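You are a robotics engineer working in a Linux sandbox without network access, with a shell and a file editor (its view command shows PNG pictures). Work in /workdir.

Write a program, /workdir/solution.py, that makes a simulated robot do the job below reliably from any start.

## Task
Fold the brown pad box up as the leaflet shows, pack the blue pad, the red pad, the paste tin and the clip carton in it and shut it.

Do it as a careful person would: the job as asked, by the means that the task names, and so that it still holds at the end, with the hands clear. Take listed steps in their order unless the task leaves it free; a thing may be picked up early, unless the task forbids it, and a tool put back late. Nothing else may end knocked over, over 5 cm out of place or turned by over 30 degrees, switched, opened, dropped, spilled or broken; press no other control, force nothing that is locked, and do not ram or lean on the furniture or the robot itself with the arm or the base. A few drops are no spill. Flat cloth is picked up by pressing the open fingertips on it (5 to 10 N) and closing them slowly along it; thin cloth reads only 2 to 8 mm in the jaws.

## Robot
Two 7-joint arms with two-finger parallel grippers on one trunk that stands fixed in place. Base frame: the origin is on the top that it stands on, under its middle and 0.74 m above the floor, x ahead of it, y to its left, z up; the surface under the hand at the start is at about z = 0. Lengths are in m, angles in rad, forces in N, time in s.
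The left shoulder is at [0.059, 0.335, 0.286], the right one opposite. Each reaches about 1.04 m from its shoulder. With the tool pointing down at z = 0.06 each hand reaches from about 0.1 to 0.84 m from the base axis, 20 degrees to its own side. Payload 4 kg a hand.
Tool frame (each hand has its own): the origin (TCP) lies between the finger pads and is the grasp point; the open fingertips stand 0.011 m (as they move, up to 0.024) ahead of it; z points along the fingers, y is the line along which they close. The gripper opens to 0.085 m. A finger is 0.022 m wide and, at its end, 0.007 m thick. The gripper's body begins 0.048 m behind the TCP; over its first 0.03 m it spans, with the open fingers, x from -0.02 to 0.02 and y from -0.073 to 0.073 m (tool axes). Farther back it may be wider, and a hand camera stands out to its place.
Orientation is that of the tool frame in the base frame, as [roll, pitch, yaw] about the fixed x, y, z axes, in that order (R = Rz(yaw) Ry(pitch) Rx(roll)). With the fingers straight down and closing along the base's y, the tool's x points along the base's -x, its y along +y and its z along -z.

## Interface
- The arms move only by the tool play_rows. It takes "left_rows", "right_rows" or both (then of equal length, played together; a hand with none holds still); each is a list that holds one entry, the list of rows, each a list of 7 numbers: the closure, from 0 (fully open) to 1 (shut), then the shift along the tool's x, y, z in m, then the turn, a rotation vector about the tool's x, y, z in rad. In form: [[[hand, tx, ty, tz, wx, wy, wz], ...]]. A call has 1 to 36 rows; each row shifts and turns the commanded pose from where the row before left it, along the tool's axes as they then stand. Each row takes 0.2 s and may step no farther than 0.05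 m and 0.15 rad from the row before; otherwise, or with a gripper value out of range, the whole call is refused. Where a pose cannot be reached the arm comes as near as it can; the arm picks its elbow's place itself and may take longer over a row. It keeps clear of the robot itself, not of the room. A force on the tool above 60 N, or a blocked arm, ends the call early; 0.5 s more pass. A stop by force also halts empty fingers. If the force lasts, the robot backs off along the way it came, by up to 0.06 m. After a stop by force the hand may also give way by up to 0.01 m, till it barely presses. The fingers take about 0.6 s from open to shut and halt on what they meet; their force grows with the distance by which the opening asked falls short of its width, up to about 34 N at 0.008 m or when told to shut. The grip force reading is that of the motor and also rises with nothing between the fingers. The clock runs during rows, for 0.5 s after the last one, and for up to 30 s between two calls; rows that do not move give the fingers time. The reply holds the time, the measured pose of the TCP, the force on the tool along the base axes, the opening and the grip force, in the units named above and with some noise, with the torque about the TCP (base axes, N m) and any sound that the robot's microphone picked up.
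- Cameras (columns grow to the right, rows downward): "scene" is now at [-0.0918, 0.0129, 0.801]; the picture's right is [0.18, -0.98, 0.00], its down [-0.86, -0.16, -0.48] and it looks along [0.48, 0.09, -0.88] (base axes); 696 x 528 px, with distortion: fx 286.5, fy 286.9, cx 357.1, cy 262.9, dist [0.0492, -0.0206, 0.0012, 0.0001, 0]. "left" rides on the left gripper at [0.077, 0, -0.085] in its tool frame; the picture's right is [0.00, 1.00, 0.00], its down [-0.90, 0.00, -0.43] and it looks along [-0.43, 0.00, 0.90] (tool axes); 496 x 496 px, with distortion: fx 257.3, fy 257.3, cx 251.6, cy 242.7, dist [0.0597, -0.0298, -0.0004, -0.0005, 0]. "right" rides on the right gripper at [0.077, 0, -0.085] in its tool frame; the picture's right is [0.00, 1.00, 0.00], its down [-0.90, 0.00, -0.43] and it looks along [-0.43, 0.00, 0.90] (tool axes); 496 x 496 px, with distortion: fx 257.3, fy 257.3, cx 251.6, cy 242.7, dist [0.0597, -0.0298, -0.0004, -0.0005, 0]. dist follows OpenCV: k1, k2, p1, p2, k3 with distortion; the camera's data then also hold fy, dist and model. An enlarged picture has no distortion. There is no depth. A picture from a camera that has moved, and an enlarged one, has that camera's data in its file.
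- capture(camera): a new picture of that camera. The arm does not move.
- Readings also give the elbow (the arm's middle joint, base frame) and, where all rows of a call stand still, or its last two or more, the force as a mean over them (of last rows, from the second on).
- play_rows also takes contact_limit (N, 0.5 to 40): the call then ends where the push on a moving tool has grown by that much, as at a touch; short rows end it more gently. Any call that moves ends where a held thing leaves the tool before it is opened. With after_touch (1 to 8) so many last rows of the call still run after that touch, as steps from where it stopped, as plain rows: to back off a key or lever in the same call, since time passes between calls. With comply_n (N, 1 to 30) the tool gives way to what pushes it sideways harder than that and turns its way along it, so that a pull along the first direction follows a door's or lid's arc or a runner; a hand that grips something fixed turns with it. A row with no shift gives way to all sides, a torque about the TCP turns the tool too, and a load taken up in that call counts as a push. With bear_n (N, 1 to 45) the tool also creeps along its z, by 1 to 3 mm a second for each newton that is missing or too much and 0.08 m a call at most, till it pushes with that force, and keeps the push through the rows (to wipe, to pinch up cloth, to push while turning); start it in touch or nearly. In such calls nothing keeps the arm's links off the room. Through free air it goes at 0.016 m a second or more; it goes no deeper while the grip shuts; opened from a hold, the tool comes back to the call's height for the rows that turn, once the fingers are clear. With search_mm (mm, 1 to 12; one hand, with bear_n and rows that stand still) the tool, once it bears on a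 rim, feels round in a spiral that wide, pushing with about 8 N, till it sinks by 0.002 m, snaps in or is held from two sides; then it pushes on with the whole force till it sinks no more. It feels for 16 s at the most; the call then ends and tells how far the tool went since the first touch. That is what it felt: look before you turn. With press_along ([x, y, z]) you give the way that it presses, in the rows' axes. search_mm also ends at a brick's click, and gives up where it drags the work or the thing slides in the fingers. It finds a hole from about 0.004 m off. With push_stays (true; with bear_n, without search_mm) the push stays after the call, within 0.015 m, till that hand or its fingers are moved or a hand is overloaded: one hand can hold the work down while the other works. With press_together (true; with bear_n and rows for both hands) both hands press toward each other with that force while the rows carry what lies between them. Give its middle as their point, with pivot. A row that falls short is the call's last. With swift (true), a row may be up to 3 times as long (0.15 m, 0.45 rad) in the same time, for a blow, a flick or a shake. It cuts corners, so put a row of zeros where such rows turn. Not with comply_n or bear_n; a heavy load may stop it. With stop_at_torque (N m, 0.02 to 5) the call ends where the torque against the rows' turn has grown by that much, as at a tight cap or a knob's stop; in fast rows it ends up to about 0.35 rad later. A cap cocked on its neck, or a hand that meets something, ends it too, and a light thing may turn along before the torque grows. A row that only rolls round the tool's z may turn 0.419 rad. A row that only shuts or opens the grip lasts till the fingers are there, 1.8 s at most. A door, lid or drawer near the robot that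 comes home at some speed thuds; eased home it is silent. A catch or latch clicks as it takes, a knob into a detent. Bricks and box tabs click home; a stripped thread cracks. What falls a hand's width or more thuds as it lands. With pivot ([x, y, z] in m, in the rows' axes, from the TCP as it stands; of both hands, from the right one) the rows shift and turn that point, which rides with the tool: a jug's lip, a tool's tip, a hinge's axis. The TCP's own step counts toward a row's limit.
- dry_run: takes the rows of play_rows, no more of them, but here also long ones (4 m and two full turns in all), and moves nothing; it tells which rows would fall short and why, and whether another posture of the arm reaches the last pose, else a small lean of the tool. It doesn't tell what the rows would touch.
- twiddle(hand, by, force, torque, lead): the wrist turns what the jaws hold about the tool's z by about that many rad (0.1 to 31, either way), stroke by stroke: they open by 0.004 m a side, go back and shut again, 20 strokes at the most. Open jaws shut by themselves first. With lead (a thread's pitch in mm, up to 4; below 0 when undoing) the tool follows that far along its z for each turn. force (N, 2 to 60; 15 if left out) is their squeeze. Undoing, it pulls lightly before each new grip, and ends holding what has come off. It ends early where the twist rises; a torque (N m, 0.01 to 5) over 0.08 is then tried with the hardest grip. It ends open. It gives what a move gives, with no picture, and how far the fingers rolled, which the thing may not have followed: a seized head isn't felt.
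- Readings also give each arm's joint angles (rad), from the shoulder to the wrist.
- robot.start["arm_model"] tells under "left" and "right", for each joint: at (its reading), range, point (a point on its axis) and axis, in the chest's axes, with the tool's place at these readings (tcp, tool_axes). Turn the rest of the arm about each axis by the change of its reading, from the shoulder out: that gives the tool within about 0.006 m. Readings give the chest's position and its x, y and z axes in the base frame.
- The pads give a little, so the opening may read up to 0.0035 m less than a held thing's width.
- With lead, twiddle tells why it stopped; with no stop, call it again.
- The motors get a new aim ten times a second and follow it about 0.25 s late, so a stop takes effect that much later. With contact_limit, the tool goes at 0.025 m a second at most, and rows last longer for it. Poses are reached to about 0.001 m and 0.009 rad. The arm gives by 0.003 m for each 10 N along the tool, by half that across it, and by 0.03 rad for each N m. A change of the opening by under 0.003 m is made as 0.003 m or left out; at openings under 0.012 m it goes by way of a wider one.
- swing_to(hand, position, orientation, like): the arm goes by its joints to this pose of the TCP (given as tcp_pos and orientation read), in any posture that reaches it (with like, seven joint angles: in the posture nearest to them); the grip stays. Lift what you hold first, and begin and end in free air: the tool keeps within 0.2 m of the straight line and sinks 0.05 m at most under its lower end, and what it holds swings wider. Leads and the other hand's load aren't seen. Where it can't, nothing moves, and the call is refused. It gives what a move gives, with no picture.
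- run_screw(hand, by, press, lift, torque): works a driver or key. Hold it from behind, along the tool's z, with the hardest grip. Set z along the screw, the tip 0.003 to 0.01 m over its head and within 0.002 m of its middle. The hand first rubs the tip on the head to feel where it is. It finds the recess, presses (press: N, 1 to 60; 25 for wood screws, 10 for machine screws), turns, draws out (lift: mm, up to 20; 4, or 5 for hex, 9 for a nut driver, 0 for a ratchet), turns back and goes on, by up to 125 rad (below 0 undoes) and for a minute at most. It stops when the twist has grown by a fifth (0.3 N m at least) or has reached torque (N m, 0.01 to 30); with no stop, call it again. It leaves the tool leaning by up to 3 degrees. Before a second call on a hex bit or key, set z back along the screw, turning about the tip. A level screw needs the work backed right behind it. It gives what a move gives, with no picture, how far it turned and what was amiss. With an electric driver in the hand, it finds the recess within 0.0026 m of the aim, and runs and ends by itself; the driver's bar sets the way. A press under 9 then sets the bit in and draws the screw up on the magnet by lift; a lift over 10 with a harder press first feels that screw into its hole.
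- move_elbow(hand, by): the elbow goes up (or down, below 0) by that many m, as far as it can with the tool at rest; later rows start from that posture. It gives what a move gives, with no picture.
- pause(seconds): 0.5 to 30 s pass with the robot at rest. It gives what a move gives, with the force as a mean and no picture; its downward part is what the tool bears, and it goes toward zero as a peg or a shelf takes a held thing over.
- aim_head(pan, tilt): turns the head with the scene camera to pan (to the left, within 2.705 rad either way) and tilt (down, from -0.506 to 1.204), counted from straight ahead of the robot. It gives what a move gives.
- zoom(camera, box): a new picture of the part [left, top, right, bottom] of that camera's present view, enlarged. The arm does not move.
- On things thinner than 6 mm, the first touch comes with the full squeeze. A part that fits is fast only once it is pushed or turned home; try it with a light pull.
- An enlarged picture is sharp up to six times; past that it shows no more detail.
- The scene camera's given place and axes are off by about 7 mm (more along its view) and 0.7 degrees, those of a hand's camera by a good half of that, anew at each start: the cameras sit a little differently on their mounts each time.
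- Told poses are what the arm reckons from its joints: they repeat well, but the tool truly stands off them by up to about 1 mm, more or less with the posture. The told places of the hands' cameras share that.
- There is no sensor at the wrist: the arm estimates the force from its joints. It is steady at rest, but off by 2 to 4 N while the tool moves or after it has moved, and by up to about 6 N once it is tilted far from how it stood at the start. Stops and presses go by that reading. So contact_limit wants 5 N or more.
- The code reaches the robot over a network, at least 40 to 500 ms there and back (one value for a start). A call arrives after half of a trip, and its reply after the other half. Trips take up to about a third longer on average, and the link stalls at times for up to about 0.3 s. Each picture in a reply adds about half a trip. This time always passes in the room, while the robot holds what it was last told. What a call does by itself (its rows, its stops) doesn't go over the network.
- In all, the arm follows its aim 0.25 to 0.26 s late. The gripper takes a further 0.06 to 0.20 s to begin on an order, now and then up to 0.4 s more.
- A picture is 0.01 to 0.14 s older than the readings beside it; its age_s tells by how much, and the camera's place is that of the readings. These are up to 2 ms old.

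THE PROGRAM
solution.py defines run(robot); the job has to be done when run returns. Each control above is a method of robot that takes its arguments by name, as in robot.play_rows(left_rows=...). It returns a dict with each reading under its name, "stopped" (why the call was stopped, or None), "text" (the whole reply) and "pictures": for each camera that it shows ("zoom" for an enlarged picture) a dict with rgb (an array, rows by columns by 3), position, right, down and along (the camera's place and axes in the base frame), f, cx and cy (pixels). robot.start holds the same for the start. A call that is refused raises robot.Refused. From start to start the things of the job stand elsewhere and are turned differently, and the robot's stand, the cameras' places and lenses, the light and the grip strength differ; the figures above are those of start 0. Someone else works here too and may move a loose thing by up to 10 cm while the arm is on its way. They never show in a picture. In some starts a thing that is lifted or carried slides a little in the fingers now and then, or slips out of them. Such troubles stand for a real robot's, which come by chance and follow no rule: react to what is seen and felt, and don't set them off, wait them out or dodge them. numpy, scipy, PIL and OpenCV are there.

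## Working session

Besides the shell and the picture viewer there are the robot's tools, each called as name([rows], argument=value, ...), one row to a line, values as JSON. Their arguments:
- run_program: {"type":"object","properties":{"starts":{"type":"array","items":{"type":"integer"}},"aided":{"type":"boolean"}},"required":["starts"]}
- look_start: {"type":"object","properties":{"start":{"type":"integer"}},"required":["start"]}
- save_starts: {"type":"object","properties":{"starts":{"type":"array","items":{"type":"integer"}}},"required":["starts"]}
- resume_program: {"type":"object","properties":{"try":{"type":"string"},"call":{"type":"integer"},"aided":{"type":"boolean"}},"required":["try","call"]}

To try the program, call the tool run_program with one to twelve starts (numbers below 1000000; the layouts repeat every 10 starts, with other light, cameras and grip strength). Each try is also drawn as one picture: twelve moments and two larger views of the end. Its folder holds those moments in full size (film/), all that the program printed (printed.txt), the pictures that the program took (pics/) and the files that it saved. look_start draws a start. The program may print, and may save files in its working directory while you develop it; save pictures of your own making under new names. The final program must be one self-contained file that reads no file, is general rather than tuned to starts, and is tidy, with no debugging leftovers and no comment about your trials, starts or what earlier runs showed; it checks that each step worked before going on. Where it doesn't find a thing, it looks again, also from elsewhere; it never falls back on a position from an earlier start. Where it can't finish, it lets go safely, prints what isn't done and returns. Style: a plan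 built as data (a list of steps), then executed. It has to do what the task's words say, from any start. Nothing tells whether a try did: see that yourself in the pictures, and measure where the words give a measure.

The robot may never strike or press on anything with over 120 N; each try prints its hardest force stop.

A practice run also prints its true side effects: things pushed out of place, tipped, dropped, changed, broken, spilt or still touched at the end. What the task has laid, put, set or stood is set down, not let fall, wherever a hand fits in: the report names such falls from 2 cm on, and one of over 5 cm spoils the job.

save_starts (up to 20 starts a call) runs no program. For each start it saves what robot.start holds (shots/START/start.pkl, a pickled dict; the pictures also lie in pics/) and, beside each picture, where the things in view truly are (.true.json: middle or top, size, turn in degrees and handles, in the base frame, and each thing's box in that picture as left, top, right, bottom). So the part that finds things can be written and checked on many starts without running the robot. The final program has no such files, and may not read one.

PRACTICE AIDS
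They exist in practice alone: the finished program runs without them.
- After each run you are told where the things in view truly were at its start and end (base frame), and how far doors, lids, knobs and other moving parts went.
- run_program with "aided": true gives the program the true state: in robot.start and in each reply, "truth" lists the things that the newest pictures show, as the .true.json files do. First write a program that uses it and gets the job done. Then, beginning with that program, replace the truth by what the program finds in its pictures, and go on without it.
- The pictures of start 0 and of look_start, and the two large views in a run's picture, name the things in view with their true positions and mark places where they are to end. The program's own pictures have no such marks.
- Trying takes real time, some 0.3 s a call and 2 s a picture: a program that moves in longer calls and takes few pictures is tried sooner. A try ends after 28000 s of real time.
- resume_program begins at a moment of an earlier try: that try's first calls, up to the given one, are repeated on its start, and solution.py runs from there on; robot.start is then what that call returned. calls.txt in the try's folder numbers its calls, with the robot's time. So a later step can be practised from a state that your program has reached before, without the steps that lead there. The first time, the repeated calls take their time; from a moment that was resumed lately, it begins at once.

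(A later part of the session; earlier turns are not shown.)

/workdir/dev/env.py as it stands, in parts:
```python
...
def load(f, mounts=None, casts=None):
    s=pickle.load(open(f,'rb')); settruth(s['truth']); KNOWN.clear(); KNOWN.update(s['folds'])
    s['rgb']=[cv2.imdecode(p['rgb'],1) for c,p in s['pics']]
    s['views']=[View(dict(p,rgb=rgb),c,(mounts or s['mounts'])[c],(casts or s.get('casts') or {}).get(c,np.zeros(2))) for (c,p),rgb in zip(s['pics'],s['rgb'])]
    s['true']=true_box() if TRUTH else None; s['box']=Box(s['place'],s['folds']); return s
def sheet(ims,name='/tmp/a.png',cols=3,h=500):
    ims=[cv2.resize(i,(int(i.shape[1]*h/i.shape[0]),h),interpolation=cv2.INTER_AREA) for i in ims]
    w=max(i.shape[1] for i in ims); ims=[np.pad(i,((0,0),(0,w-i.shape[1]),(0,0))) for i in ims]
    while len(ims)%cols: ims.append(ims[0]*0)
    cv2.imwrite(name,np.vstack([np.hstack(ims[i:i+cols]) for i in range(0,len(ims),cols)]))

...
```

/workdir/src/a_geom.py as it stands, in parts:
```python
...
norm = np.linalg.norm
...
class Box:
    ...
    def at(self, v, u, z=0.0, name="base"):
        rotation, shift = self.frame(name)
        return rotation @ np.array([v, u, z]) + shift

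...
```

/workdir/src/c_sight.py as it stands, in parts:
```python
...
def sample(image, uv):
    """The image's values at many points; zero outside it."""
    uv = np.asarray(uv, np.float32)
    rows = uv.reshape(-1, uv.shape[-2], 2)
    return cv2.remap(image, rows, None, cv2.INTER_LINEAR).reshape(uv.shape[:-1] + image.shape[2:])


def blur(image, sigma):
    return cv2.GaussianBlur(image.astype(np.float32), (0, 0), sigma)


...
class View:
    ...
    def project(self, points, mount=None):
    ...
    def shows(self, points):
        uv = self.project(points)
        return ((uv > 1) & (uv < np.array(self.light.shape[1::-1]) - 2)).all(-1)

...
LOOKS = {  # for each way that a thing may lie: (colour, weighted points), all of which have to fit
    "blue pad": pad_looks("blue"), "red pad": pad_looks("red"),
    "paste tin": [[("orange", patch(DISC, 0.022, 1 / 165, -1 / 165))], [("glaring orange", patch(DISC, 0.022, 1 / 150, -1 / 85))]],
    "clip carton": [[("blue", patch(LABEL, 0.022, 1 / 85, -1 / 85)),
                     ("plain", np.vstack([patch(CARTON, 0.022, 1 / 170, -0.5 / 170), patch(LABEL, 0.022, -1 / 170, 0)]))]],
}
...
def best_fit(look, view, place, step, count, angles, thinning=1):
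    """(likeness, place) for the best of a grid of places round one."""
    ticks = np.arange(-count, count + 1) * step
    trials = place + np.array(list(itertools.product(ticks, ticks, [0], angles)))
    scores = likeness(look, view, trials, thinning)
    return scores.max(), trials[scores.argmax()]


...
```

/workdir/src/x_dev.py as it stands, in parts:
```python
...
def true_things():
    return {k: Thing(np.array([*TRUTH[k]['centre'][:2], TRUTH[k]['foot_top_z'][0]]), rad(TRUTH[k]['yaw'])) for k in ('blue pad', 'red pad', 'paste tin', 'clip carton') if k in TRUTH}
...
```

```bash
cd /workdir; cat src/c_sight.py
```

```text
# ---------------------------------------------------------------- pictures

def sample(image, uv):
    """The image's values at many points; zero outside it."""
    uv = np.asarray(uv, np.float32)
    rows = uv.reshape(-1, uv.shape[-2], 2)
    return cv2.remap(image, rows, None, cv2.INTER_LINEAR).reshape(uv.shape[:-1] + image.shape[2:])


def blur(image, sigma):
    return cv2.GaussianBlur(image.astype(np.float32), (0, 0), sigma)


def ramp(values, none, full):
    return np.clip((values - none) / (full - none), 0, 1)


CARD_TINT = np.array([0.17, 0.27])


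class View:
    """One picture with its camera. The mount is the camera's error, as a turn and a shift in its own axes."""

    def __init__(self, picture, camera, mount, cast):
        self.picture, self.camera, self.mount, self.cast = picture, camera, mount, cast
        self.told_axes = Rotation.from_matrix(np.column_stack([picture[k] for k in ("right", "down", "along")])).as_matrix()
        self.told_at = np.array(picture["position"], float)
        self.focal = np.array([picture["f"], picture.get("fy", picture["f"])])
        self.centre = np.array([picture["cx"], picture["cy"]])
        self.lens = picture["dist"] if picture.get("dist") is not None else np.zeros(5)
        self.light = np.log(blur(picture["rgb"], 0.9) + 6)
        soft = np.log(blur(picture["rgb"], 1.3) + 6)
        self.tint = soft[..., :2] - soft[..., 1:] - np.float32(cast)  # red over green, green over blue
        red, yellow = self.tint[..., 0], self.tint[..., 1]
        self.brown = (red + yellow > 0.2) & (red > 0.04) & (red < 0.45) & (yellow > 0.08)
        if camera in HANDS:
            rows, columns = np.indices(red.shape) / len(red)
            self.brown &= rows < 0.625 + 0.7 * np.maximum(np.abs(columns - 0.5) - 0.14, 0)  # below that is the gripper
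        blue = ramp(red + yellow, -0.12, -0.35)
        glare = (soft[..., 0] > 5.53) & (yellow > 0.12)  # red is overexposed there, so tints can only be compared
        palest = min(float(np.percentile(np.append(red[glare], 1), 25)), 0.13)
        self.colours = {"blue": blue, "red": ramp(red - yellow, 0.2, 0.4) * ramp(red, 0.25, 0.4),
                        "orange": ramp(red - yellow / 2, 0.1, 0.16) * ramp(red - yellow, 0.32, 0.18),
                        "glaring orange": glare * ramp(red - palest, 0.04, 0.1) * ramp(red - yellow, 0.32, 0.18),
                        "plain": ramp(red + yellow, 0.32, 0.2) * (1 - blue)}
        grey = self.light.mean(-1)
        slope = np.dstack([cv2.Sobel(grey, cv2.CV_32F, *d, scale=0.125) for d in ((1, 0), (0, 1))])
        usable = cv2.erode(self.brown.astype(np.uint8), np.ones((5, 5), np.uint8), borderValue=0)
        self.slope = np.dstack([slope, usable.astype(np.float32)])

    def pose(self, mount=None):
        mount = self.mount if mount is None else mount
        return self.told_at + self.told_axes @ mount[3:], self.told_axes @ Rotation.from_rotvec(mount[:3]).as_matrix()

    def project(self, points, mount=None):
        at, axes = self.pose(mount)
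        local = (points - at) @ axes
        x, y = np.moveaxis(local[..., :2] / np.maximum(local[..., 2:], 1e-3), -1, 0)
        k1, k2, p1, p2, k3 = self.lens
        r = np.minimum(x * x + y * y, 2.6)
        swell = 1 + r * (k1 + r * (k2 + r * k3))
        bent = [x * swell + 2 * p1 * x * y + p2 * (r + 2 * x * x), y * swell + p1 * (r + 2 * y * y) + 2 * p2 * x * y]
        return np.clip(np.stack(bent, -1) * self.focal + self.centre, -5000, 5000)

    def shows(self, points):
        uv = self.project(points)
        return ((uv > 1) & (uv < np.array(self.light.shape[1::-1]) - 2)).all(-1)

    def behind(self, points, centres, radii):
        """Which points these spheres hide."""
        eye = self.pose()[0]
        away = norm(centres - eye, axis=1)
        return (unit(points - eye) @ unit(centres - eye).T > np.sqrt(np.maximum(1 - (radii / away) ** 2, 0))).any(-1)

    def edge(self, uv, normals):
        """How clearly an edge runs square to each normal, from 0 to 1, and whether the spot can be judged."""
        found = sample(self.slope, uv)
        across = (found[..., :2] * normals).sum(-1) ** 2
        power = np.maximum(across - 3 * ((found[..., :2] ** 2).sum(-1) - across), 0)
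        usable = found[..., 2] > 0.99
        return usable * power / (power + 0.02 ** 2), usable


# ---------------------------------------------------------------- finding the box by its edges

def panel_edges(name):
    """Points along a panel's cut edges and its own crease, on both faces: (point, direction, outward normal, on the crease)."""
    panel = PANELS[name]
    corners = np.array(panel.outline, float)
    lines = [(a, b, corners.mean(0)) for a, b in zip(corners, np.roll(corners, -1, 0))]
    if name == "base":
        lines += [(np.array([v, s * 0.047]), np.array([v, s * 0.0835]), np.array([2 * v - 0.057, s * 0.065]))
                  for v in (0.055, 0.0595) for s in (1, -1)]
    rows = []
    for a, b, inside in lines:
        along = unit(b - a)
        out = np.array([along[1], -along[0]])
        out *= np.sign((a - inside) @ out)
        creases = [other for other, p in PANELS.items() if name in (other, p.parent) and p.parent
                   and abs(along @ p.out) < 0.01 and abs((a - p.hinge) @ p.out) < 0.001]
        if creases and creases != [name]:
            continue
        count = max(1, int(norm(b - a) / 0.009))
        for f, z in itertools.product((np.arange(count) + 0.5) / count, (0, CARD)):
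            point = a + (b - a) * f
            if name == "inner" and point[0] > 0.154 and 0.047 < abs(point[1]) < 0.0835:
                point = point + [0.003, 0]
            rows.append((*point, z, *along, 0, *out, 0, len(creases)))
    return np.array(rows)


EDGES = {name: panel_edges(name) for name in PANELS}


def lineage(name):
    """A panel and those that carry it."""
    return [name] + lineage(PANELS[name].parent) if name else []


HULLS = {name: ConvexHull(panel.outline) for name, panel in PANELS.items()}
CARRIES = {name: np.array([name in lineage(other) for other in PANELS]) for name in PANELS}


def visible_edges(box, eye, names=PANELS):
    """Points on the edges of these panels that the box does not hide from the eye, their directions and their panels."""
    frames = {name: box.frame(name) for name in PANELS}
    points, directions, owners = [], [], []
    for name in names:
        rows, (rotation, shift), fold = EDGES[name], frames[name], rad(box.folds[name])
        sight = (eye - shift) @ rotation - rows[:, :3]
        face, edge = sight[:, 2] * (rows[:, 2] - CARD / 2) > 0, (sight * rows[:, 6:9]).sum(1)
        parent = (sight[:, 2] * np.cos(fold) - edge * np.sin(fold)) * (rows[:, 2] - CARD / 2) > 0
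        crease = np.where((rows[:, 2] > 0) == (fold > 0), face & parent, face | parent) & (abs(fold) > 0.5)
        rows = rows[np.where(rows[:, 9], crease, face | (edge > 0))]
        mitre = rows[:, 6:9] * rows[:, 9:] * (CARD / 2 - rows[:, 2:3]) * np.tan(fold / 2)
        points.append((rows[:, :3] + mitre) @ rotation.T + shift)
        directions.append(rows[:, 3:6] @ rotation.T)
        owners += [list(PANELS).index(name)] * len(rows)
    points, directions = np.vstack(points), np.vstack(directions)
    seen = np.ones(len(points), bool)
    for name, (rotation, shift) in frames.items():
        local, far = (points - shift) @ rotation, (eye - shift) @ rotation
        height, top = local[:, 2] - CARD / 2, far[2] - CARD / 2
        crossing = local[:, :2] + (far[:2] - local[:, :2]) * (height / (height - top))[:, None]
        seen &= ~((height * np.sign(top) < -0.0021) & (outside_by(HULLS[name], crossing) < 0))
    return points[seen], directions[seen], np.array(owners, int)[seen]


def traced(view, points, directions, offsets):
    """For edge points: their pixels, the step in the picture per metre across the edge, and what is seen that far across."""
    uv = view.project(points)
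    normals = unit(view.project(points + 0.001 * directions) - uv)[:, ::-1] * [1, -1]
    across = normals * view.focal[0] / norm(points - view.pose()[0], axis=1, keepdims=True)
    return uv, across, *view.edge(uv[:, None] + across[:, None] * np.array(offsets)[:, None], normals[:, None])


def agreement(box, views, names=PANELS, play=0.0007):
    """How much of these panels' edges the pictures show: the sum of their clarity, and how many were judged."""
    total = np.zeros(2)
    for view in views:
        points, directions, _ = visible_edges(box, view.pose()[0], names)
        if len(points):
            *_, clarity, usable = traced(view, points, directions, (-play, 0, play))
            total += (clarity.max(1) * usable[:, 1]).sum(), usable[:, 1].sum()
    return total


def evidence(box, views, names=PANELS, play=0.0007):
    """Edges that are seen, less those that should be and are not."""
    return agreement(box, views, names, play) @ [2, -1]


OFFSETS = np.arange(-28, 29) * 0.0005
MOUNT_PLAY = [0.01, 0.01, 0.01, 0.005, 0.005, 0.01]


def align(box, views, firm=(), spreads=(0.004, 0.002, 0.001), cameras=()):
    """The box moved and bent till its edges lie on those in the pictures; the cameras' mounts may be fitted too."""
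    bent = [name for name in PANELS if abs(box.folds[name]) > 8 and name not in firm]
    slack = np.array([0.02, 0.02, 0.1] + [0.03] * len(bent) + MOUNT_PLAY * len(cameras))
    mounts = {view.camera: view.mount for view in views}
    before = np.concatenate([np.zeros(3 + len(bent))] + [mounts[camera] for camera in cameras])
    for spread in spreads:
        profiles, slopes = [], []
        for view in views:
            points, directions, owners = visible_edges(box, view.pose()[0])
            uv, across, clarity, usable = traced(view, points, directions, OFFSETS)
            moves = [AHEAD, LEFT, np.cross(UP, points - box.at(0, 0))]
            moves += [np.cross(np.cross(box.way(*PANELS[name].out, 0, name), box.way(0, 0, 1, name)),
                               points - box.at(*PANELS[name].hinge, CARD / 2, name)) * CARRIES[name][owners, None] for name in bent]
            moved = [view.project(points + 1e-4 * move) for move in moves]
            moved += [view.project(points, view.mount + 1e-4 * step) if camera == view.camera else uv
                      for camera in cameras for step in np.eye(6)]
            kept = usable[:, np.abs(OFFSETS) <= 2 * spread].all(1)
            profiles.append(clarity[kept])
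            slopes.append((((np.array(moved) - uv) * across).sum(-1) / ((across ** 2).sum(-1) + 1) / 1e-4).T[kept])
        profiles, slopes = np.vstack(profiles), np.vstack(slopes)
        change = np.zeros(len(slack))
        for _ in range(25):
            weights = profiles * np.exp(-0.5 * ((OFFSETS - (slopes @ change)[:, None]) / spread) ** 2) * 0.0002 / spread ** 3
            change = np.linalg.solve(slopes.T @ (slopes * weights.sum(1)[:, None]) + np.diag(slack ** -2.0),
                                     slopes.T @ (weights @ OFFSETS) - before / slack ** 2)
        before = before + change
        box = box.moved(box.place + change[:3]).folded({name: box.folds[name] + np.rad2deg(step) for name, step in zip(bent, change[3:])})
        for camera, step in zip(cameras, change[3 + len(bent):].reshape(-1, 6)):
            mounts[camera] += step
    return box


def unfolded(box, views, names):
    """The box with each of these creases in turn set to the angle that the pictures bear out best."""
    carried = [other for other in PANELS if set(names) & set(lineage(other))]
    for name in names * min(len(names), 2):
        angles = box.folds[name] + np.arange(-120, 121, 4)
        trials = [box.folded({name: angle}) for angle in angles if -45 * (name.endswith(("ear", "tuck"))) - 8 < angle < 112]
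        box = max(trials, key=lambda trial: evidence(trial, views, carried, 0.0014) - 0.08 * abs(trial.folds[name] - box.folds[name]))
    return box


def search(box, views, middle, radius, headings):
    """The box at the likeliest places within a radius of the middle, the best first."""
    step, half = 0.004, 70
    count = int(radius / step) + half
    ticks = np.arange(-count, count + 1) * step
    ground = np.stack(np.meshgrid(middle[0] + ticks, middle[1] + ticks, [CARD], indexing="ij"), -1)[:, :, 0]
    field, cover = 0, 0
    for view in views:
        uv = view.project(ground)
        fine = view.focal[0] * step / view.pose()[0][2]
        grey = sample(blur(view.light.mean(-1), 0.4 * fine), uv)
        usable = cv2.erode(np.uint8(sample(view.slope[..., 2].copy(), uv) > 0.99), np.ones((3, 3), np.uint8))
        slope = cv2.Sobel(grey, cv2.CV_32F, 0, 1, scale=0.125) + 1j * cv2.Sobel(grey, cv2.CV_32F, 1, 0, scale=0.125)
        field, cover = field + usable * slope ** 2 / (np.abs(slope) ** 2 + 0.025 ** 2), cover + usable
    field = field / np.maximum(cover, 1)
    spectrum = fft.fft2(ndimage.gaussian_filter(field, 0.7), [fft.next_fast_len(len(ticks))] * 2)
    eye, found = views[0].pose()[0], []
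    for heading in headings:
        trial = box.moved([*middle[:2], heading])
        points, directions, _ = visible_edges(trial, eye)
        ends = [(eye + (p - eye) * ((eye[2] - CARD) / (eye[2] - p[:, 2]))[:, None])[:, :2] for p in (points, points + 0.001 * directions)]
        along = unit(ends[1] - ends[0]) @ [1, 1j]
        pattern = np.zeros(spectrum.shape, complex)
        np.add.at(pattern, tuple(np.rint((ends[0] - middle[:2]) / step).astype(int).T), -along ** 2)
        scores = fft.ifft2(spectrum * fft.fft2(pattern).conj()).real[half:len(ticks) - half, half:len(ticks) - half]
        i, j = np.unravel_index(scores.argmax(), scores.shape)
        found.append((scores[i, j], trial.moved([*ground[i + half, j + half, :2], heading])))
    return [trial for _, trial in sorted(found, key=lambda pair: -pair[0])]


def clearness(box, views):
    """The share of the box's edges that the pictures bear out; low too where little of it is in view."""
    seen, judged = agreement(box, views)
    return seen / (judged + 30)


def track(box, views, firm):
    """The box where the pictures show it, at its last place or some way off."""
    fits = [align(box, views, firm)]
    if clearness(fits[0], views) < 0.74:
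        overhead = [view for view in views if view.camera == "scene"] or views
        trials = search(box, overhead, box.place, 0.13, box.place[2] + rad(np.arange(-45, 46, 3)))
        fits += [align(trial, views, firm) for trial in trials[:3]]
    return max(fits, key=lambda fit: evidence(fit, views))


def discover(box, views, firm):
    """The box at the likeliest place on the whole bench."""
    fits = [(align(trial, [view], firm), view) for view in views
            for trial in search(box, [view], np.zeros(3), 0.55, rad(np.arange(0, 360, 3)))[:4]]
    return max(fits, key=lambda pair: evidence(pair[0], pair[1:]))[0]


def reconcile(box, views):
    """The box, with the cameras' mounts set so that the places agree where each picture alone shows it."""
    mounts, marks = {view.camera: view.mount for view in views}, []
    for view in views:
        if view.shows(box.points()).mean() > 0.25:
            fit = track(box, [view], ())
            points = fit.points()[view.shows(fit.points())][::12]
            if clearness(fit, [view]) > 0.5:
                marks.append((view, fit.local(points), view.project(points)))

    def misfit(guess):
        trials = dict(zip(mounts, guess[3:].reshape(-1, 6)))
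        pixels = [(view.project(scattered(points, box.place + guess[:3]), trials[view.camera]) - uv).ravel() * 150 / view.focal[0]
                  for view, points, uv in marks]
        return np.concatenate([*pixels, guess[:3], guess[3:] / np.tile(MOUNT_PLAY, len(mounts))])

    guess = least_squares(misfit, np.zeros(3 + 6 * len(mounts)), x_scale=0.01, loss="soft_l1").x
    for mount, fitted in zip(mounts.values(), guess[3:].reshape(-1, 6)):
        mount[:] = fitted
    return box.moved(box.place + guess[:3])


# ---------------------------------------------------------------- finding the things by their colours

Thing = namedtuple("Thing", "at heading")  # the middle of its underside, and the direction of its length
ANYWHERE = Thing(np.zeros(3), 0.0)


def at_height(thing, z):
    return thing._replace(at=np.append(thing.at[:2], z))


def symmetric(*corners):
    """The convex outline that has these corners and their mirror images."""
    return ConvexHull([(a * x, b * y) for x, y in corners for a in (1, -1) for b in (1, -1)])


def patch(outline, z, inside, round_about):
    """Points in and just round a level outline at a height, with their weights."""
    points = np.array(list(itertools.product(np.arange(-19.5, 20) * 0.003, np.arange(-9.5, 10) * 0.003)))
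    points += np.random.default_rng(0).uniform(-0.001, 0.001, points.shape)
    outside = outside_by(outline, points)
    rows = np.column_stack([points, np.full(len(points), z), np.where(outside < 0, inside, round_about * (outside < 0.005))])
    return rows[rows[:, 3] != 0]


PLATE, LINING = symmetric((0.049, 0.007), (0.036, 0.02), (0.017, 0.0225)), symmetric((0.0365, 0), (0.034, 0.013), (0.015, 0.018))
DISC = symmetric(*[0.022 * level(a)[:2] for a in np.linspace(0, np.pi / 2, 6)])
CARTON, LABEL = symmetric((0.035, 0.018)), symmetric((0.03, 0.008))


def pad_looks(colour):
    """A pad is a coloured plate with a plain lining on it; it may also lie face down."""
    return [[(colour, np.vstack([patch(PLATE, 0.005, 1, -1), patch(LINING, 0.018, -1, 0)]) * [1, 1, 1, 1 / 150]),
             ("plain", patch(LINING, 0.018, 1 / 250, -0.5 / 250))], [(colour, patch(PLATE, 0.018, 1 / 450, -1 / 450))]]


OUTLINES = {"blue pad": PLATE, "red pad": PLATE, "paste tin": DISC, "clip carton": CARTON}
LOOKS = {  # for each way that a thing may lie: (colour, weighted points), all of which have to fit
    "blue pad": pad_looks("blue"), "red pad": pad_looks("red"),
    "paste tin": [[("orange", patch(DISC, 0.022, 1 / 165, -1 / 165))], [("glaring orange", patch(DISC, 0.022, 1 / 150, -1 / 85))]],
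    "clip carton": [[("blue", patch(LABEL, 0.022, 1 / 85, -1 / 85)),
                     ("plain", np.vstack([patch(CARTON, 0.022, 1 / 170, -0.5 / 170), patch(LABEL, 0.022, -1 / 170, 0)]))]],
}

CLOSE_UP = 0.45  # the likeness to ask for where a thing is partly hidden or its height is in doubt


def likeness(look, view, places, thinning=1):
    """How well a thing fits the picture at each (x, y, height, heading), up to about 1."""
    parts = []
    for colour, rows in look:
        points = rows[::thinning, :3] @ np.swapaxes(about(UP, places[:, 3]), 1, 2) + places[:, None, :3]
        parts.append(np.clip(sample(view.colours[colour], view.project(points)) @ rows[::thinning, 3] * thinning, 0, None))
    return np.prod(parts, 0) ** (1 / len(parts))


def best_fit(look, view, place, step, count, angles, thinning=1):
    """(likeness, place) for the best of a grid of places round one."""
    ticks = np.arange(-count, count + 1) * step
    trials = place + np.array(list(itertools.product(ticks, ticks, [0], angles)))
    scores = likeness(look, view, trials, thinning)
    return scores.max(), trials[scores.argmax()]


def recognise(name, views, expected, radius):
    """(likeness, thing) for the fits within a radius of the expected place and at its height, the best first."""
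    x, y, z = expected.at
    ticks = np.arange(-radius - 0.05, radius + 0.05, 0.005)
    ground = np.stack(np.meshgrid(x + ticks, y + ticks, [z + 0.015], indexing="ij"), -1)[:, :, 0]
    found = []
    for view, look in itertools.product(views, LOOKS[name]):
        dense = blur(sample(view.colours[look[0][0]], view.project(ground)), 4)
        peaks = (dense == ndimage.maximum_filter(dense, 7)) & (dense > 0.02)
        rough = [best_fit(look, view, np.array([*seed[:2], z, 0]), 0.0065, 6, np.arange(9) * np.pi / 9, 5)
                 for seed in ground[peaks][np.argsort(np.abs(dense[peaks] - 0.25))[:6]]]
        for score, place in rough + [best_fit(look, view, np.array([x, y, z, expected.heading]), 0.003, 3, [0])]:
            for step in (0.003, 0.0015, 0.0006) if score > 0.2 else ():
                score, place = best_fit(look, view, place, step, 2, np.arange(-2, 3) * step * 35)
            if norm(place[:2] - [x, y]) < radius:
                found.append((score, Thing(place[:3], place[3])))
    return sorted(found, key=lambda pair: -pair[0])


def board_under(things):
    """The cells of the board on which the things lie in a row."""
    spots = np.array([thing.at[:2] for thing in things])
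    axes = np.linalg.svd(spots - spots.mean(0))[2]
    return (np.abs((GROUND[..., :2] - spots.mean(0)) @ axes.T) < [0.17, 0.075]).all(-1)


# ---------------------------------------------------------------- finding the bench

def opened(mask, cells):
    return cv2.morphologyEx(np.uint8(mask), cv2.MORPH_OPEN, cv2.getStructuringElement(cv2.MORPH_ELLIPSE, (cells, cells))) > 0


def survey(views, body, board):
    """The bench from pictures all round: its wood, and what stands on it. The robot's body is a set of spheres."""
    votes, count = np.zeros(GROUND.shape[:2] + (2,)), np.zeros(GROUND.shape[:2])
    for view in views:
        uv = view.project(GROUND)
        seen = view.shows(GROUND) & ~view.behind(GROUND, *body)
        tint, light = sample(blur(view.tint, 1.5), uv), sample(view.light, uv).mean(-1)
        near = seen & (sample(np.uint8(view.brown), uv) > 0) & (norm(GROUND, axis=-1) < 0.45)
        red, yellow = np.moveaxis(tint - np.median(tint[near], 0), -1, 0)
        coloured = red + yellow > -0.16
        wood = coloured & (np.abs(red - 0.7 * yellow) < 0.06)
        floor = ~coloured & (light < np.median(light[near]) - 0.45)
        votes[seen] += np.dstack([wood, floor])[seen]
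        count += seen
    nearest = tuple(ndimage.distance_transform_edt(count == 0, return_distances=False, return_indices=True))
    wood, floor = np.moveaxis(votes[nearest] > 0.5 * count[nearest][..., None], -1, 0)
    labels, _ = ndimage.label(opened(wood | board, 5))
    wood = labels == np.bincount(labels[labels > 0]).argmax()
    wood = ~opened(~wood, 4)
    within = outside_by(ConvexHull(GROUND[wood][:, :2]), GROUND) < 0
    things = opened(within & ~wood & ~opened(floor, 5), 5)
    return Bench(wood, ndimage.binary_dilation(things, iterations=2, mask=~wood), board)


CAMERAS = (*HANDS, "scene")


class Eyes:
    """The three cameras, with what is known of their errors."""

    def __init__(self, rig):
        self.rig, self.scene = rig, None
        self.mounts = {camera: np.zeros(6) for camera in CAMERAS}
        self.casts = {camera: np.zeros(2) for camera in CAMERAS}

    def read(self, picture, camera):
        return View(picture, camera, self.mounts[camera], self.casts[camera])

    def view(self, camera):
        return self.read(self.rig.call("capture", camera=camera)["pictures"][camera], camera)

    def aim(self, pan, tilt):
        self.rig.call("aim_head", pan=float(np.clip(pan, -2.7, 2.7)), tilt=float(min(tilt, 1.2)))
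        self.scene = self.view("scene")
        return self.scene

    def face(self, point):
        away = point - MAST[-1][0]
        return self.aim(np.arctan2(away[1], away[0]), np.arctan2(-away[2], norm(away[:2])))

    def panorama(self, offset=0.0):
        return [self.aim(pan + offset, 1.2) for pan in (2.2, 1.2, -2.4, -1.6, -0.8, 0.2)]

    def closeup(self, points):
        """An enlarged picture of the part of the scene that holds these points."""
        if not self.scene.shows(points).all():
            self.face(points.mean(0))
        uv = self.scene.project(points)
        middle, half = (uv.min(0) + uv.max(0)) / 2, np.ptp(uv, axis=0).max() / 2 + 16
        box = np.clip([middle - half, middle + half], 0, self.scene.light.shape[1::-1]).astype(int)
        return self.read(self.rig.call("zoom", camera="scene", box=box.ravel().tolist())["pictures"]["zoom"], "scene")

    def look(self, points, cameras):
        return [self.closeup(points) if camera == "scene" else self.view(camera) for camera in cameras]

    def learn(self, box, views):
        """Fit the cameras' mounts and colour casts to pictures of the box; gives the box, or None if they do not agree."""
        before = {view.camera: view.mount.copy() for view in views}
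        box = align(reconcile(box, views), views, (), (0.004, 0.003, 0.002, 0.001, 0.001), list(before))
        shares = [seen / judged for seen, judged in (agreement(box, [view]) for view in views) if judged > 60]
        print('  learn', np.round(shares, 2), '%.2f' % clearness(box, views))  #D
        if min(shares, default=0) < 0.4:
            for camera, mount in before.items():
                self.mounts[camera][:] = mount
            return None
        for camera in before:
            spots = [(view, view.project(box.points())) for view in views if view.camera == camera]
            tints = np.vstack([sample(view.tint, uv)[sample(np.uint8(view.brown), uv) > 0] + view.cast for view, uv in spots])
            if len(tints) > 50:
                self.casts[camera] = np.median(tints, 0) - CARD_TINT
        return box
```

View /workdir/runs/062_start49/pics/012_scene.png

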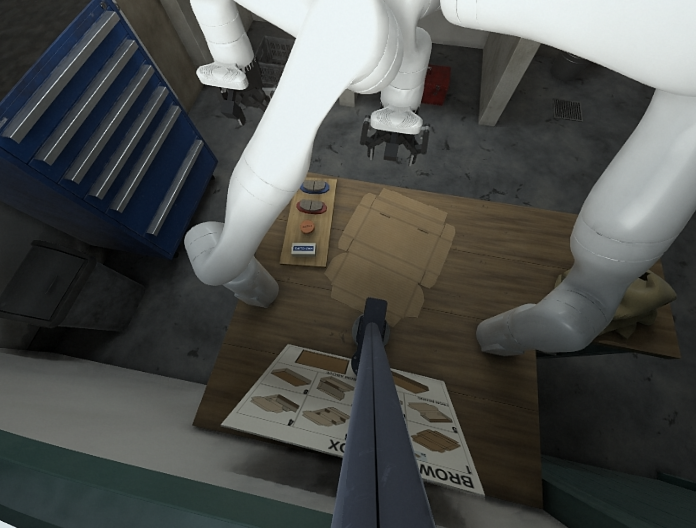

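```bash
cd /workdir; cat dev/env.py; cat src/x_dev.py
```

```text
import sys,time,pickle,glob,json; sys.path.insert(0,'/workdir/dev')
import fake, vis, numpy as np
exec(''.join(open('/workdir/src/'+f).read() for f in ('a_geom.py','b_arm.py','c_rig.py','c_sight.py','d_strokes.py','../dev/model.py','x_dev.py','e_job.py')))
def settruth(T):
    TRUTH.clear()
    for t in (T.values() if isinstance(T,dict) else T): TRUTH[t['name'].replace('brown pad box ','')]=t
def overlay(view,rgb,box,k=2,names=PANELS):
    im=cv2.resize(np.clip((rgb/255.)**0.8*255,0,255).astype(np.uint8)[:,:,::-1],None,fx=k,fy=k,interpolation=cv2.INTER_CUBIC)
    P,D,_=visible_edges(box,view.pose()[0],names); uv,n,c,u=traced(view,P,D,[0])
    for q,cc,uu in zip(uv,c[:,0],u[:,0]):
        x,y=np.rint((q+0.5)*k-0.5).astype(int)
        if 0<=x<im.shape[1]-1 and 0<=y<im.shape[0]-1: im[y:y+2,x:x+2]=(255,0,0) if not uu else (0,255,0) if cc>0.4 else (0,0,255)
    return im
def load(f, mounts=None, casts=None):
    s=pickle.load(open(f,'rb')); settruth(s['truth']); KNOWN.clear(); KNOWN.update(s['folds'])
    s['rgb']=[cv2.imdecode(p['rgb'],1) for c,p in s['pics']]
    s['views']=[View(dict(p,rgb=rgb),c,(mounts or s['mounts'])[c],(casts or s.get('casts') or {}).get(c,np.zeros(2))) for (c,p),rgb in zip(s['pics'],s['rgb'])]
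    s['true']=true_box() if TRUTH else None; s['box']=Box(s['place'],s['folds']); return s
def sheet(ims,name='/tmp/a.png',cols=3,h=500):
    ims=[cv2.resize(i,(int(i.shape[1]*h/i.shape[0]),h),interpolation=cv2.INTER_AREA) for i in ims]
    w=max(i.shape[1] for i in ims); ims=[np.pad(i,((0,0),(0,w-i.shape[1]),(0,0))) for i in ims]
    while len(ims)%cols: ims.append(ims[0]*0)
    cv2.imwrite(name,np.vstack([np.hstack(ims[i:i+cols]) for i in range(0,len(ims),cols)]))

def calibrated(run):
    m={c:np.zeros(6) for c in ('scene',*HANDS)}
    s=load(sorted(glob.glob(f'/workdir/runs/{run}/snap_*calib.pkl'))[-1],m,{'x':0})
    b=align(s['true'],s['views'],(),(0.007,0.005,0.004,0.003,0.002,0.001,0.001),list(m))
    casts={}
    for c in m:
        t=np.vstack([sample(v.tint,v.project(b.points()))[sample(np.uint8(v.brown),v.project(b.points()))>0] for v in s['views'] if v.camera==c])
        casts[c]=np.median(t,0)-CARD_TINT
    return m,casts
def job_of(s):
    """A job in the state of a snap, with a robot that does nothing."""
    class Rb:
        start=dict(s['reading'],arm_model=MODEL); Refused=Exception; calls=0; t=0
    Rb.start.setdefault('chest position',[0,0,0.2858])
    job=Job(Rb()); st=s['state']; job.box=Box(s['place'],s['folds']); job.firm=s['firm']; job.rig.bench=Bench(*st['bench'])
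    job.things={k:Thing(np.array(a),h) for k,(a,h) in st['things'].items()}; job.packed={k:Thing(np.array(a),h) for k,(a,h) in st['packed'].items()}
    job.places=dict(zip([x for _,x in PLAN],map(np.array,st['places']))); job.place=job.box.place
    return job
np.set_printoptions(precision=3, suppress=True, linewidth=170)
import time, sys
NAMES = {'front': 'front wall', 'rim': 'wall top', 'inner': 'inner wall', 'back': 'back wall', 'lid': 'lid', 'tuck': 'lid flap'}
for a_, b_ in (('left', 'right'), ('right', 'left')):
    NAMES.update({a_ + ' side': b_ + ' side', a_ + ' front ear': b_ + ' front ear', a_ + ' back ear': b_ + ' back ear', a_ + ' wing': b_ + ' lid wing'})
TRUTH = {}
KNOWN = {}
MUTE = set()
class Spy:
    def __init__(s, robot):
        s._r = robot; s.Refused = robot.Refused; s.start = dict(robot.start); s.calls = 0; s.t = robot.start['t']
        if 'arm_model' not in s.start: s.start['arm_model'] = MODEL; s.start['chest position'] = [0, 0, 0.2858]
        s.note(s.start)
    def note(s, r):
        for t in r.get('truth', []) or []: TRUTH[t['name'].replace('brown pad box ', '')] = t
        if r.get('stopped'): print('   STOP', r['stopped'])
        if 't' in r: s.t = r['t']
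        for l in r.get('text', '').split('\n'):
            if l and not l.startswith(('t:', 'left_', 'right_', 'chest', 'head', 'every row', 'stopped in', 'stops so far')) and 'fall short' not in l and 'joints allow' not in l and l != 'taken' and 'of its own' not in l: print('    >>', l[:150])
        return r
    def __getattr__(s, k):
        f = getattr(s._r, k)
        def g(**kw):
            s.calls += 1
            try: r = s.note(f(**kw))
            except s.Refused as e: print('   refused', k, e); raise
            if k == 'swing_to':
                d = np.abs(np.array(r[kw['hand'] + '_joint angles']) - kw['like']).max()
                if d > 0.15: print('   swing off like by %.2f' % d, np.array(r[kw['hand'] + '_joint angles']), np.array(kw['like']))
            if k == 'pause' and 0: pass
            if k == 'dry_run' and 'fall short' in r['text']: print('   dry', r['text'][:260])
            return r
        return g
def true_box():
    t = TRUTH['brown pad box']; a = rad(t['yaw'] - 90)
    if 'left side' in TRUTH and 'right side' in TRUTH:
        l, r = np.array(TRUTH['right side']['pivot']), np.array(TRUTH['left side']['pivot'])
        b = np.arctan2(l[1] - r[1], l[0] - r[0]) - np.pi / 2
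        if abs(wrap(2 * (b - a))) < rad(3): a = b
    return Box([*t['centre'][:2], a], dict(KNOWN, **{k: TRUTH[n]['now'] for k, n in NAMES.items() if n in TRUTH}))
def true_things():
    return {k: Thing(np.array([*TRUTH[k]['centre'][:2], TRUTH[k]['foot_top_z'][0]]), rad(TRUTH[k]['yaw'])) for k in ('blue pad', 'red pad', 'paste tin', 'clip carton') if k in TRUTH}
SHORT = {'front': 'F', 'rim': 'R', 'inner': 'I', 'back': 'B', 'lid': 'L', 'tuck': 'T', 'left side': 'lS', 'right side': 'rS', 'left front ear': 'lfe', 'right front ear': 'rfe', 'left back ear': 'lbe', 'right back ear': 'rbe', 'left wing': 'lW', 'right wing': 'rW'}
JOB = []
def fs(b): return ' '.join('%s%.0f' % (s, b.folds[k]) for k, s in SHORT.items() if abs(b.folds[k]) > 1 and k not in MUTE)
def show(rig, hand, what):
    b = true_box() if TRUTH else JOB[0].box; R = b.frame()[0]
    print('  %-7s' % what, fs(b) if TRUTH or what in ('REST', 'END') else '', '| lag', np.round(rig.lag(hand) @ R * 1e3).astype(int), 'F', np.round(rig.force(hand) @ R).astype(int),
          'w%.0f' % (rig.measured(hand).opening * 1e3), '| %.3f %.3f %.0f' % (*b.place[:2], np.rad2deg(b.place[2])), '#%d %.0fs' % (rig.robot.calls, rig.robot.t))
def err(b, t):
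    d = t.local(b.at(0, 0)); return np.array([d[0] * 1e3, d[1] * 1e3, np.rad2deg(wrap(b.place[2] - t.place[2]))]).round(1)
def check(job, best, views, loose=(), fits=(), scores=()):
    c = clearness(best, views); e = err(best, true_box()) if TRUTH else np.zeros(3); KNOWN.update(best.folds)
    if loose or c < 0.6 or norm(e[:2]) > 2 or abs(e[2]) > 0.8 or apart(best.place, job.box.place) > 0.012:
        print('   SEE %.2f' % c, 'err', e, 'moved %.3f' % apart(best.place, job.box.place), *['| %s %.0f' % ([round(f.folds[k]) for k in loose], s) for f, s in zip(fits, scores) if loose and s > max(scores) - 30], '#%d' % job.rig.robot.calls)
def check_thing(job, name, views, found, middle, radius):
    note(job, views, 'thing', (name, middle.at, radius, middle.heading))
    t = true_things().get(name)
    print('   THING', name[:4], 'r%.2f' % radius, ['%.2f' % a for a, _ in found[:3]], *([((found[0][1].at - t.at) * 1e3).round(0), '%.0f' % np.rad2deg(wrap(2 * (found[0][1].heading - t.heading)) / 2)] if t and found else [found[0][1].at] if found else []), '#%d' % job.rig.robot.calls)

def true_board():
    c = np.array([TRUTH[k]['centre'] for k in ('blue pad', 'red pad', 'paste tin', 'clip carton')]); d = c[0] - c[-1]
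    l = np.abs((GROUND - c.mean(0)) @ turn(UP, np.arctan2(d[1], d[0])))
    return (l[..., 1] < 0.075) & (l[..., 0] < 0.17)
import pickle
def keep(name, obj):
    pickle.dump(obj, open(name + '.pkl', 'wb'))
def snap(rig, tag, box=None, cams=('scene', 'left', 'right')):
    pics = {}
    for c in cams:
        if c == 'scene' and box is not None: r = rig.call('zoom', camera=c, box=box); pics[c] = r['pictures']['zoom']
        else: r = rig.call('capture', camera=c); pics[c] = r['pictures'][c]
    keep('snap_%03d_%s' % (rig.robot.calls, tag), dict(pics=pics, truth=dict(TRUTH), reading={k: v for k, v in rig.reading.items() if k not in ('pictures', 'truth', 'text')}, model=rig.robot.start['arm_model']))
    return pics
def proj(pic, P):
    P = np.asarray(P, float) - pic['position']; z = P @ pic['along']
    return np.stack([pic['f'] * (P @ pic['right']) / z + pic['cx'], pic['f'] * (P @ pic['down']) / z + pic['cy']], -1)

def state_of(job):
    return dict(things={k: t and (t.at.tolist(), float(t.heading)) for k, t in job.things.items()}, packed={k: (t.at.tolist(), float(t.heading)) for k, t in job.packed.items()},
                places=[p.tolist() for p in job.places.values()], bench=job.rig.bench and (job.rig.bench.wood, job.rig.bench.things, job.rig.bench.board))
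def note(job, views, tag, judged):
    import copy
    rig = job.rig
    pics = [(v.camera, dict(v.picture, rgb=cv2.imencode('.png', v.picture['rgb'])[1])) for v in views]
    keep('snap_%04d_%s' % (rig.robot.calls, tag), dict(pics=pics, truth=copy.deepcopy(TRUTH), judged=judged, place=job.box.place, folds=job.box.folds, body=rig.shape(), step=getattr(job, 'doing', None),
         mounts=copy.deepcopy(job.eyes.mounts), casts=dict(job.eyes.casts), firm=dict(job.firm), state=state_of(job), reading={k: v for k, v in rig.reading.items() if k not in ('pictures', 'truth', 'text')}))

def resumed(robot, blob):
    import base64, zlib
    s = pickle.loads(zlib.decompress(base64.b64decode(blob))); st = s['state']
    robot = Spy(robot); job = Job(robot); JOB.append(job); robot.calls = s['call']
    job.box = Box(s['place'], s['folds']); KNOWN.update(s['folds']); job.firm = s['firm']; job.rig.bench = Bench(*st['bench'])
    job.eyes.mounts, job.eyes.casts = s['mounts'], s['casts']
    job.things = {k: Thing(np.array(a), h) for k, (a, h) in st['things'].items()}; job.packed = {k: Thing(np.array(a), h) for k, (a, h) in st['packed'].items()}
    job.places = dict(zip([x for _, x in PLAN], map(np.array, st['places']))); job.place = job.box.place
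    job.eyes.scene = job.eyes.view('scene')
    return job
def go_on(job, first, last=17):
    for k, (name, step) in enumerate(PLAN):
        if first <= k <= last:
            print('==', k, name, '#%d' % job.rig.robot.calls); job.doing = k
            job.do(step)
        if k <= last: MUTE.update(p for p in getattr(step, 'result', ()) if 'wing' in p or k == 8)
        if k == 8 <= last: MUTE.update(('left back ear', 'right back ear'))
    job.leave()
    job.look(); MUTE.clear(); show(job.rig, 'left', 'END')
def run(robot):
    try: run_(robot)
    except Exception as e:
        import traceback; traceback.print_exc(limit=-2, file=sys.stdout)
    print('-' * 2000)
```

```bash
cd /workdir/dev; cat > /tmp/t1.py <<'E'
from env import *
s=load('/workdir/runs/062_start49/snap_0012_round.pkl')
print(s['casts'])
T=true_things()
t=T['blue pad']
import glob
ims=[]
for f in ['snap_0012_thing.pkl']:
    s=load('/workdir/runs/062_start49/'+f); print(s['casts'], s['judged'])
    for v,rgb in zip(s['views'],s['rgb']):
        if not v.shows(t.at[None])[0]: continue
        for look in LOOKS['blue pad']:
            print(best_fit(look,v,np.array([*t.at[:2],0.007,t.heading]),0.002,6,np.arange(-2,3)*0.07))
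        uv=v.project(t.at[None])[0].astype(int)
        sl=np.s_[max(uv[1]-30,0):uv[1]+30,max(uv[0]-30,0):uv[0]+30]
        ims+= [cv2.resize(np.clip(rgb[sl][...,::-1]*2.0,0,255).astype(np.uint8),None,fx=6,fy=6,interpolation=cv2.INTER_NEAREST), cv2.resize(np.repeat((v.colours['blue'][sl]*255).astype(np.uint8)[...,None],3,2),None,fx=6,fy=6,interpolation=cv2.INTER_NEAREST)]
        ticks = np.arange(-0.7, 0.7, 0.005)
        ground = np.stack(np.meshgrid(ticks, ticks, [0.022], indexing="ij"), -1)[:, :, 0]
        dense = blur(sample(v.colours['blue'], v.project(ground)), 4)
        peaks = (dense == ndimage.maximum_filter(dense, 7)) & (dense > 0.02)
        order=np.argsort(np.abs(dense[peaks] - 0.25))
        P=ground[peaks][order]; print(len(P), [(i,round(float(dense[peaks][order][i]),2)) for i,p in enumerate(P) if norm(p[:2]-t.at[:2])<0.06])
sheet(ims,cols=4,h=360)
E
OMP_NUM_THREADS=1 PYTHONPATH=. python3 /tmp/t1.py
```

```text
Traceback (most recent call last):
  File "/tmp/t1.py", line 1, in <module>
    from env import *
  File "/workdir/dev/env.py", line 2, in <module>
    import fake, vis, numpy as np
  File "/workdir/dev/vis.py", line 1, in <module>
    import json, cv2, numpy as np
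ModuleNotFoundError: No module named 'cv2'
```

```bash
cd /workdir/dev; OMP_NUM_THREADS=1 PYTHONPATH=$PYTHONPATH:. python3 /tmp/t1.py
```

```text
{'left': array([0., 0.]), 'right': array([0., 0.]), 'scene': array([0., 0.])}
{'left': array([0., 0.]), 'right': array([0., 0.]), 'scene': array([-0.045, -0.006])} ('red pad', array([0.   , 0.   , 0.007]), 0.65, 0.0)
(np.float64(0.812579942073578), array([0.429, 0.267, 0.007, 1.798]))
(np.float64(0.2465609189738462), array([0.419, 0.263, 0.007, 1.798]))
32 [(21, 0.17)]
(np.float64(0.3860872453141229), array([0.427, 0.269, 0.007, 1.868]))
(np.float64(0.0604864723328501), array([0.419, 0.267, 0.007, 1.798]))
24 [(21, 0.07)]
(np.float64(0.6662419316364473), array([0.429, 0.269, 0.007, 1.728]))
(np.float64(0.17578819177605004), array([0.419, 0.265, 0.007, 1.798]))
15 [(8, 0.14)]
(np.float64(0.3683919038828098), array([0.429, 0.269, 0.007, 1.798]))
(np.float64(0.059230747256531484), array([0.421, 0.267, 0.007, 1.728]))
17 [(12, 0.06), (13, 0.02)]
```

```bash
cd /workdir; sed -n 1,265p src/b_arm.py | grep -n "class Bench" -A45; ls dev; ls shots | head -30
```

```text
124:class Bench:
125-    """Where the bench is clear, and how far a point in space is from whatever stands on or round it."""
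126-
127-    def __init__(self, wood, things, board):
128-        self.wood, self.things, self.board = wood, things, board
129-        self.footing, self.leeway, self.berth = depth_in(wood), -depth_in(things | board), -depth_in(things)
130-        heights = np.where(things, np.minimum(3 * depth_in(things), 0.25), 0.001 * ~wood)
131-        heights[board] = 0.03
132-        # Behind the robot the arms stay over the bench, for a wall may stand where it ends.
133-        sides = ConvexHull(GROUND[wood][:, :2]).equations
134-        rear = sides[sides[:, 0] < -0.3]
135-        heights[(GROUND[..., :2] @ rear[:, :2].T + rear[:, 2]).max(-1, initial=0) > 0] = 1.0
136-        self.field = ndimage.distance_transform_edt(heights[..., None] <= np.arange(30) * CELL) * CELL - CELL / 2
137-
138-    @staticmethod
139-    def cells(points):
140-        index = np.rint((points - [CELLS[0], CELLS[0], 0]) / CELL).astype(int)
141-        return tuple(np.moveaxis(np.clip(index, 0, [len(CELLS) - 1, len(CELLS) - 1, 29]), -1, 0))
142-
143-    def support(self, points):
144-        """How far each point lies inside the bench's edge."""
145-        return self.footing[self.cells(points)[:2]]
146-
147-    def margin(self, points):
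148-        """How far each point lies from the things on the bench."""
149-        return self.leeway[self.cells(points)[:2]]
150-
151-    def apart(self, points):
152-        """The same, but for the board."""
153-        return self.berth[self.cells(points)[:2]]
154-
155-    def room(self, centres, radii):
156-        return (self.field[self.cells(centres)] - radii).min(-1)
157-
158-
159-# ---------------------------------------------------------------- choosing how to do a stroke
160-
161-SWIVELS = rad(np.array([0, -20, 20, -40, 40, -60, 60, -80, 80]))
162-HOVER = 0.1
163-ENOUGH = 0.025
164-Option = namedtuple("Option", "penalty keys axes place")
165-Menu = namedtuple("Menu", "options at axes centres clear first", defaults=[0])
166-Way = namedtuple("Way", "hand option cost joints start centres")
167-HAND_RADII = hand_spheres(0)[1]
168-BODY_RADII = np.concatenate([HAND_RADII, LINK_RADII])
169-
e1.py
e2.py
e3.py
e4.py
e5.py
e6.py
e7.py
e8.py
e9.py
ed.py
env.py
fake.py
folds.py
kin.py
ksim.py
lib0.py
log.sh
m.png
maps.py
mk.sh
mkres.py
model.py
mont.py
pano.py
pano2.py
pano3.py
place.py
place2.py
place3.py
place4.py
prim.py
probe.py
scenes.png
search.py
search2.py
sum.sh
t.py
v10.py
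v11.py
v6.py
v8.py
vis.py
0
1
10
11
12
13
14
15
16
17
18
19
2
3
4
5
6
7
8
9
```

save_starts(starts=[100,101,102,103,104,105,106,107,108,109,110,111,112,113,114,115,116,117,118,119])

```text
shots/100: start.pkl, pics/000_scene.true.json, pics/000_right.true.json, pics/000_left.true.json
shots/101: start.pkl, pics/000_scene.true.json, pics/000_right.true.json, pics/000_left.true.json
shots/102: start.pkl, pics/000_scene.true.json, pics/000_right.true.json, pics/000_left.true.json
shots/103: start.pkl, pics/000_scene.true.json, pics/000_right.true.json, pics/000_left.true.json
shots/104: start.pkl, pics/000_scene.true.json, pics/000_right.true.json, pics/000_left.true.json
shots/105: start.pkl, pics/000_scene.true.json, pics/000_right.true.json, pics/000_left.true.json
shots/106: start.pkl, pics/000_scene.true.json, pics/000_right.true.json, pics/000_left.true.json
shots/107: start.pkl, pics/000_scene.true.json, pics/000_right.true.json, pics/000_left.true.json
shots/108: start.pkl, pics/000_scene.true.json, pics/000_right.true.json, pics/000_left.true.json
shots/109: start.pkl, pics/000_scene.true.json, pics/000_right.true.json, pics/000_left.true.json
shots/110: start.pkl, pics/000_scene.true.json, pics/000_right.true.json, pics/000_left.true.json
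shots/111: start.pkl, pics/000_scene.true.json, pics/000_right.true.json, pics/000_left.true.json
shots/112: start.pkl, pics/000_scene.true.json, pics/000_right.true.json, pics/000_left.true.json
shots/113: start.pkl, pics/000_scene.true.json, pics/000_right.true.json, pics/000_left.true.json
shots/114: start.pkl, pics/000_scene.true.json, pics/000_right.true.json, pics/000_left.true.json
shots/115: start.pkl, pics/000_scene.true.json, pics/000_right.true.json, pics/000_left.true.json
shots/116: start.pkl, pics/000_scene.true.json, pics/000_right.true.json, pics/000_left.true.json
shots/117: start.pkl, pics/000_scene.true.json, pics/000_right.true.json, pics/000_left.true.json
shots/118: start.pkl, pics/000_scene.true.json, pics/000_right.true.json, pics/000_left.true.json
shots/119: start.pkl, pics/000_scene.true.json, pics/000_right.true.json, pics/000_left.true.json
```

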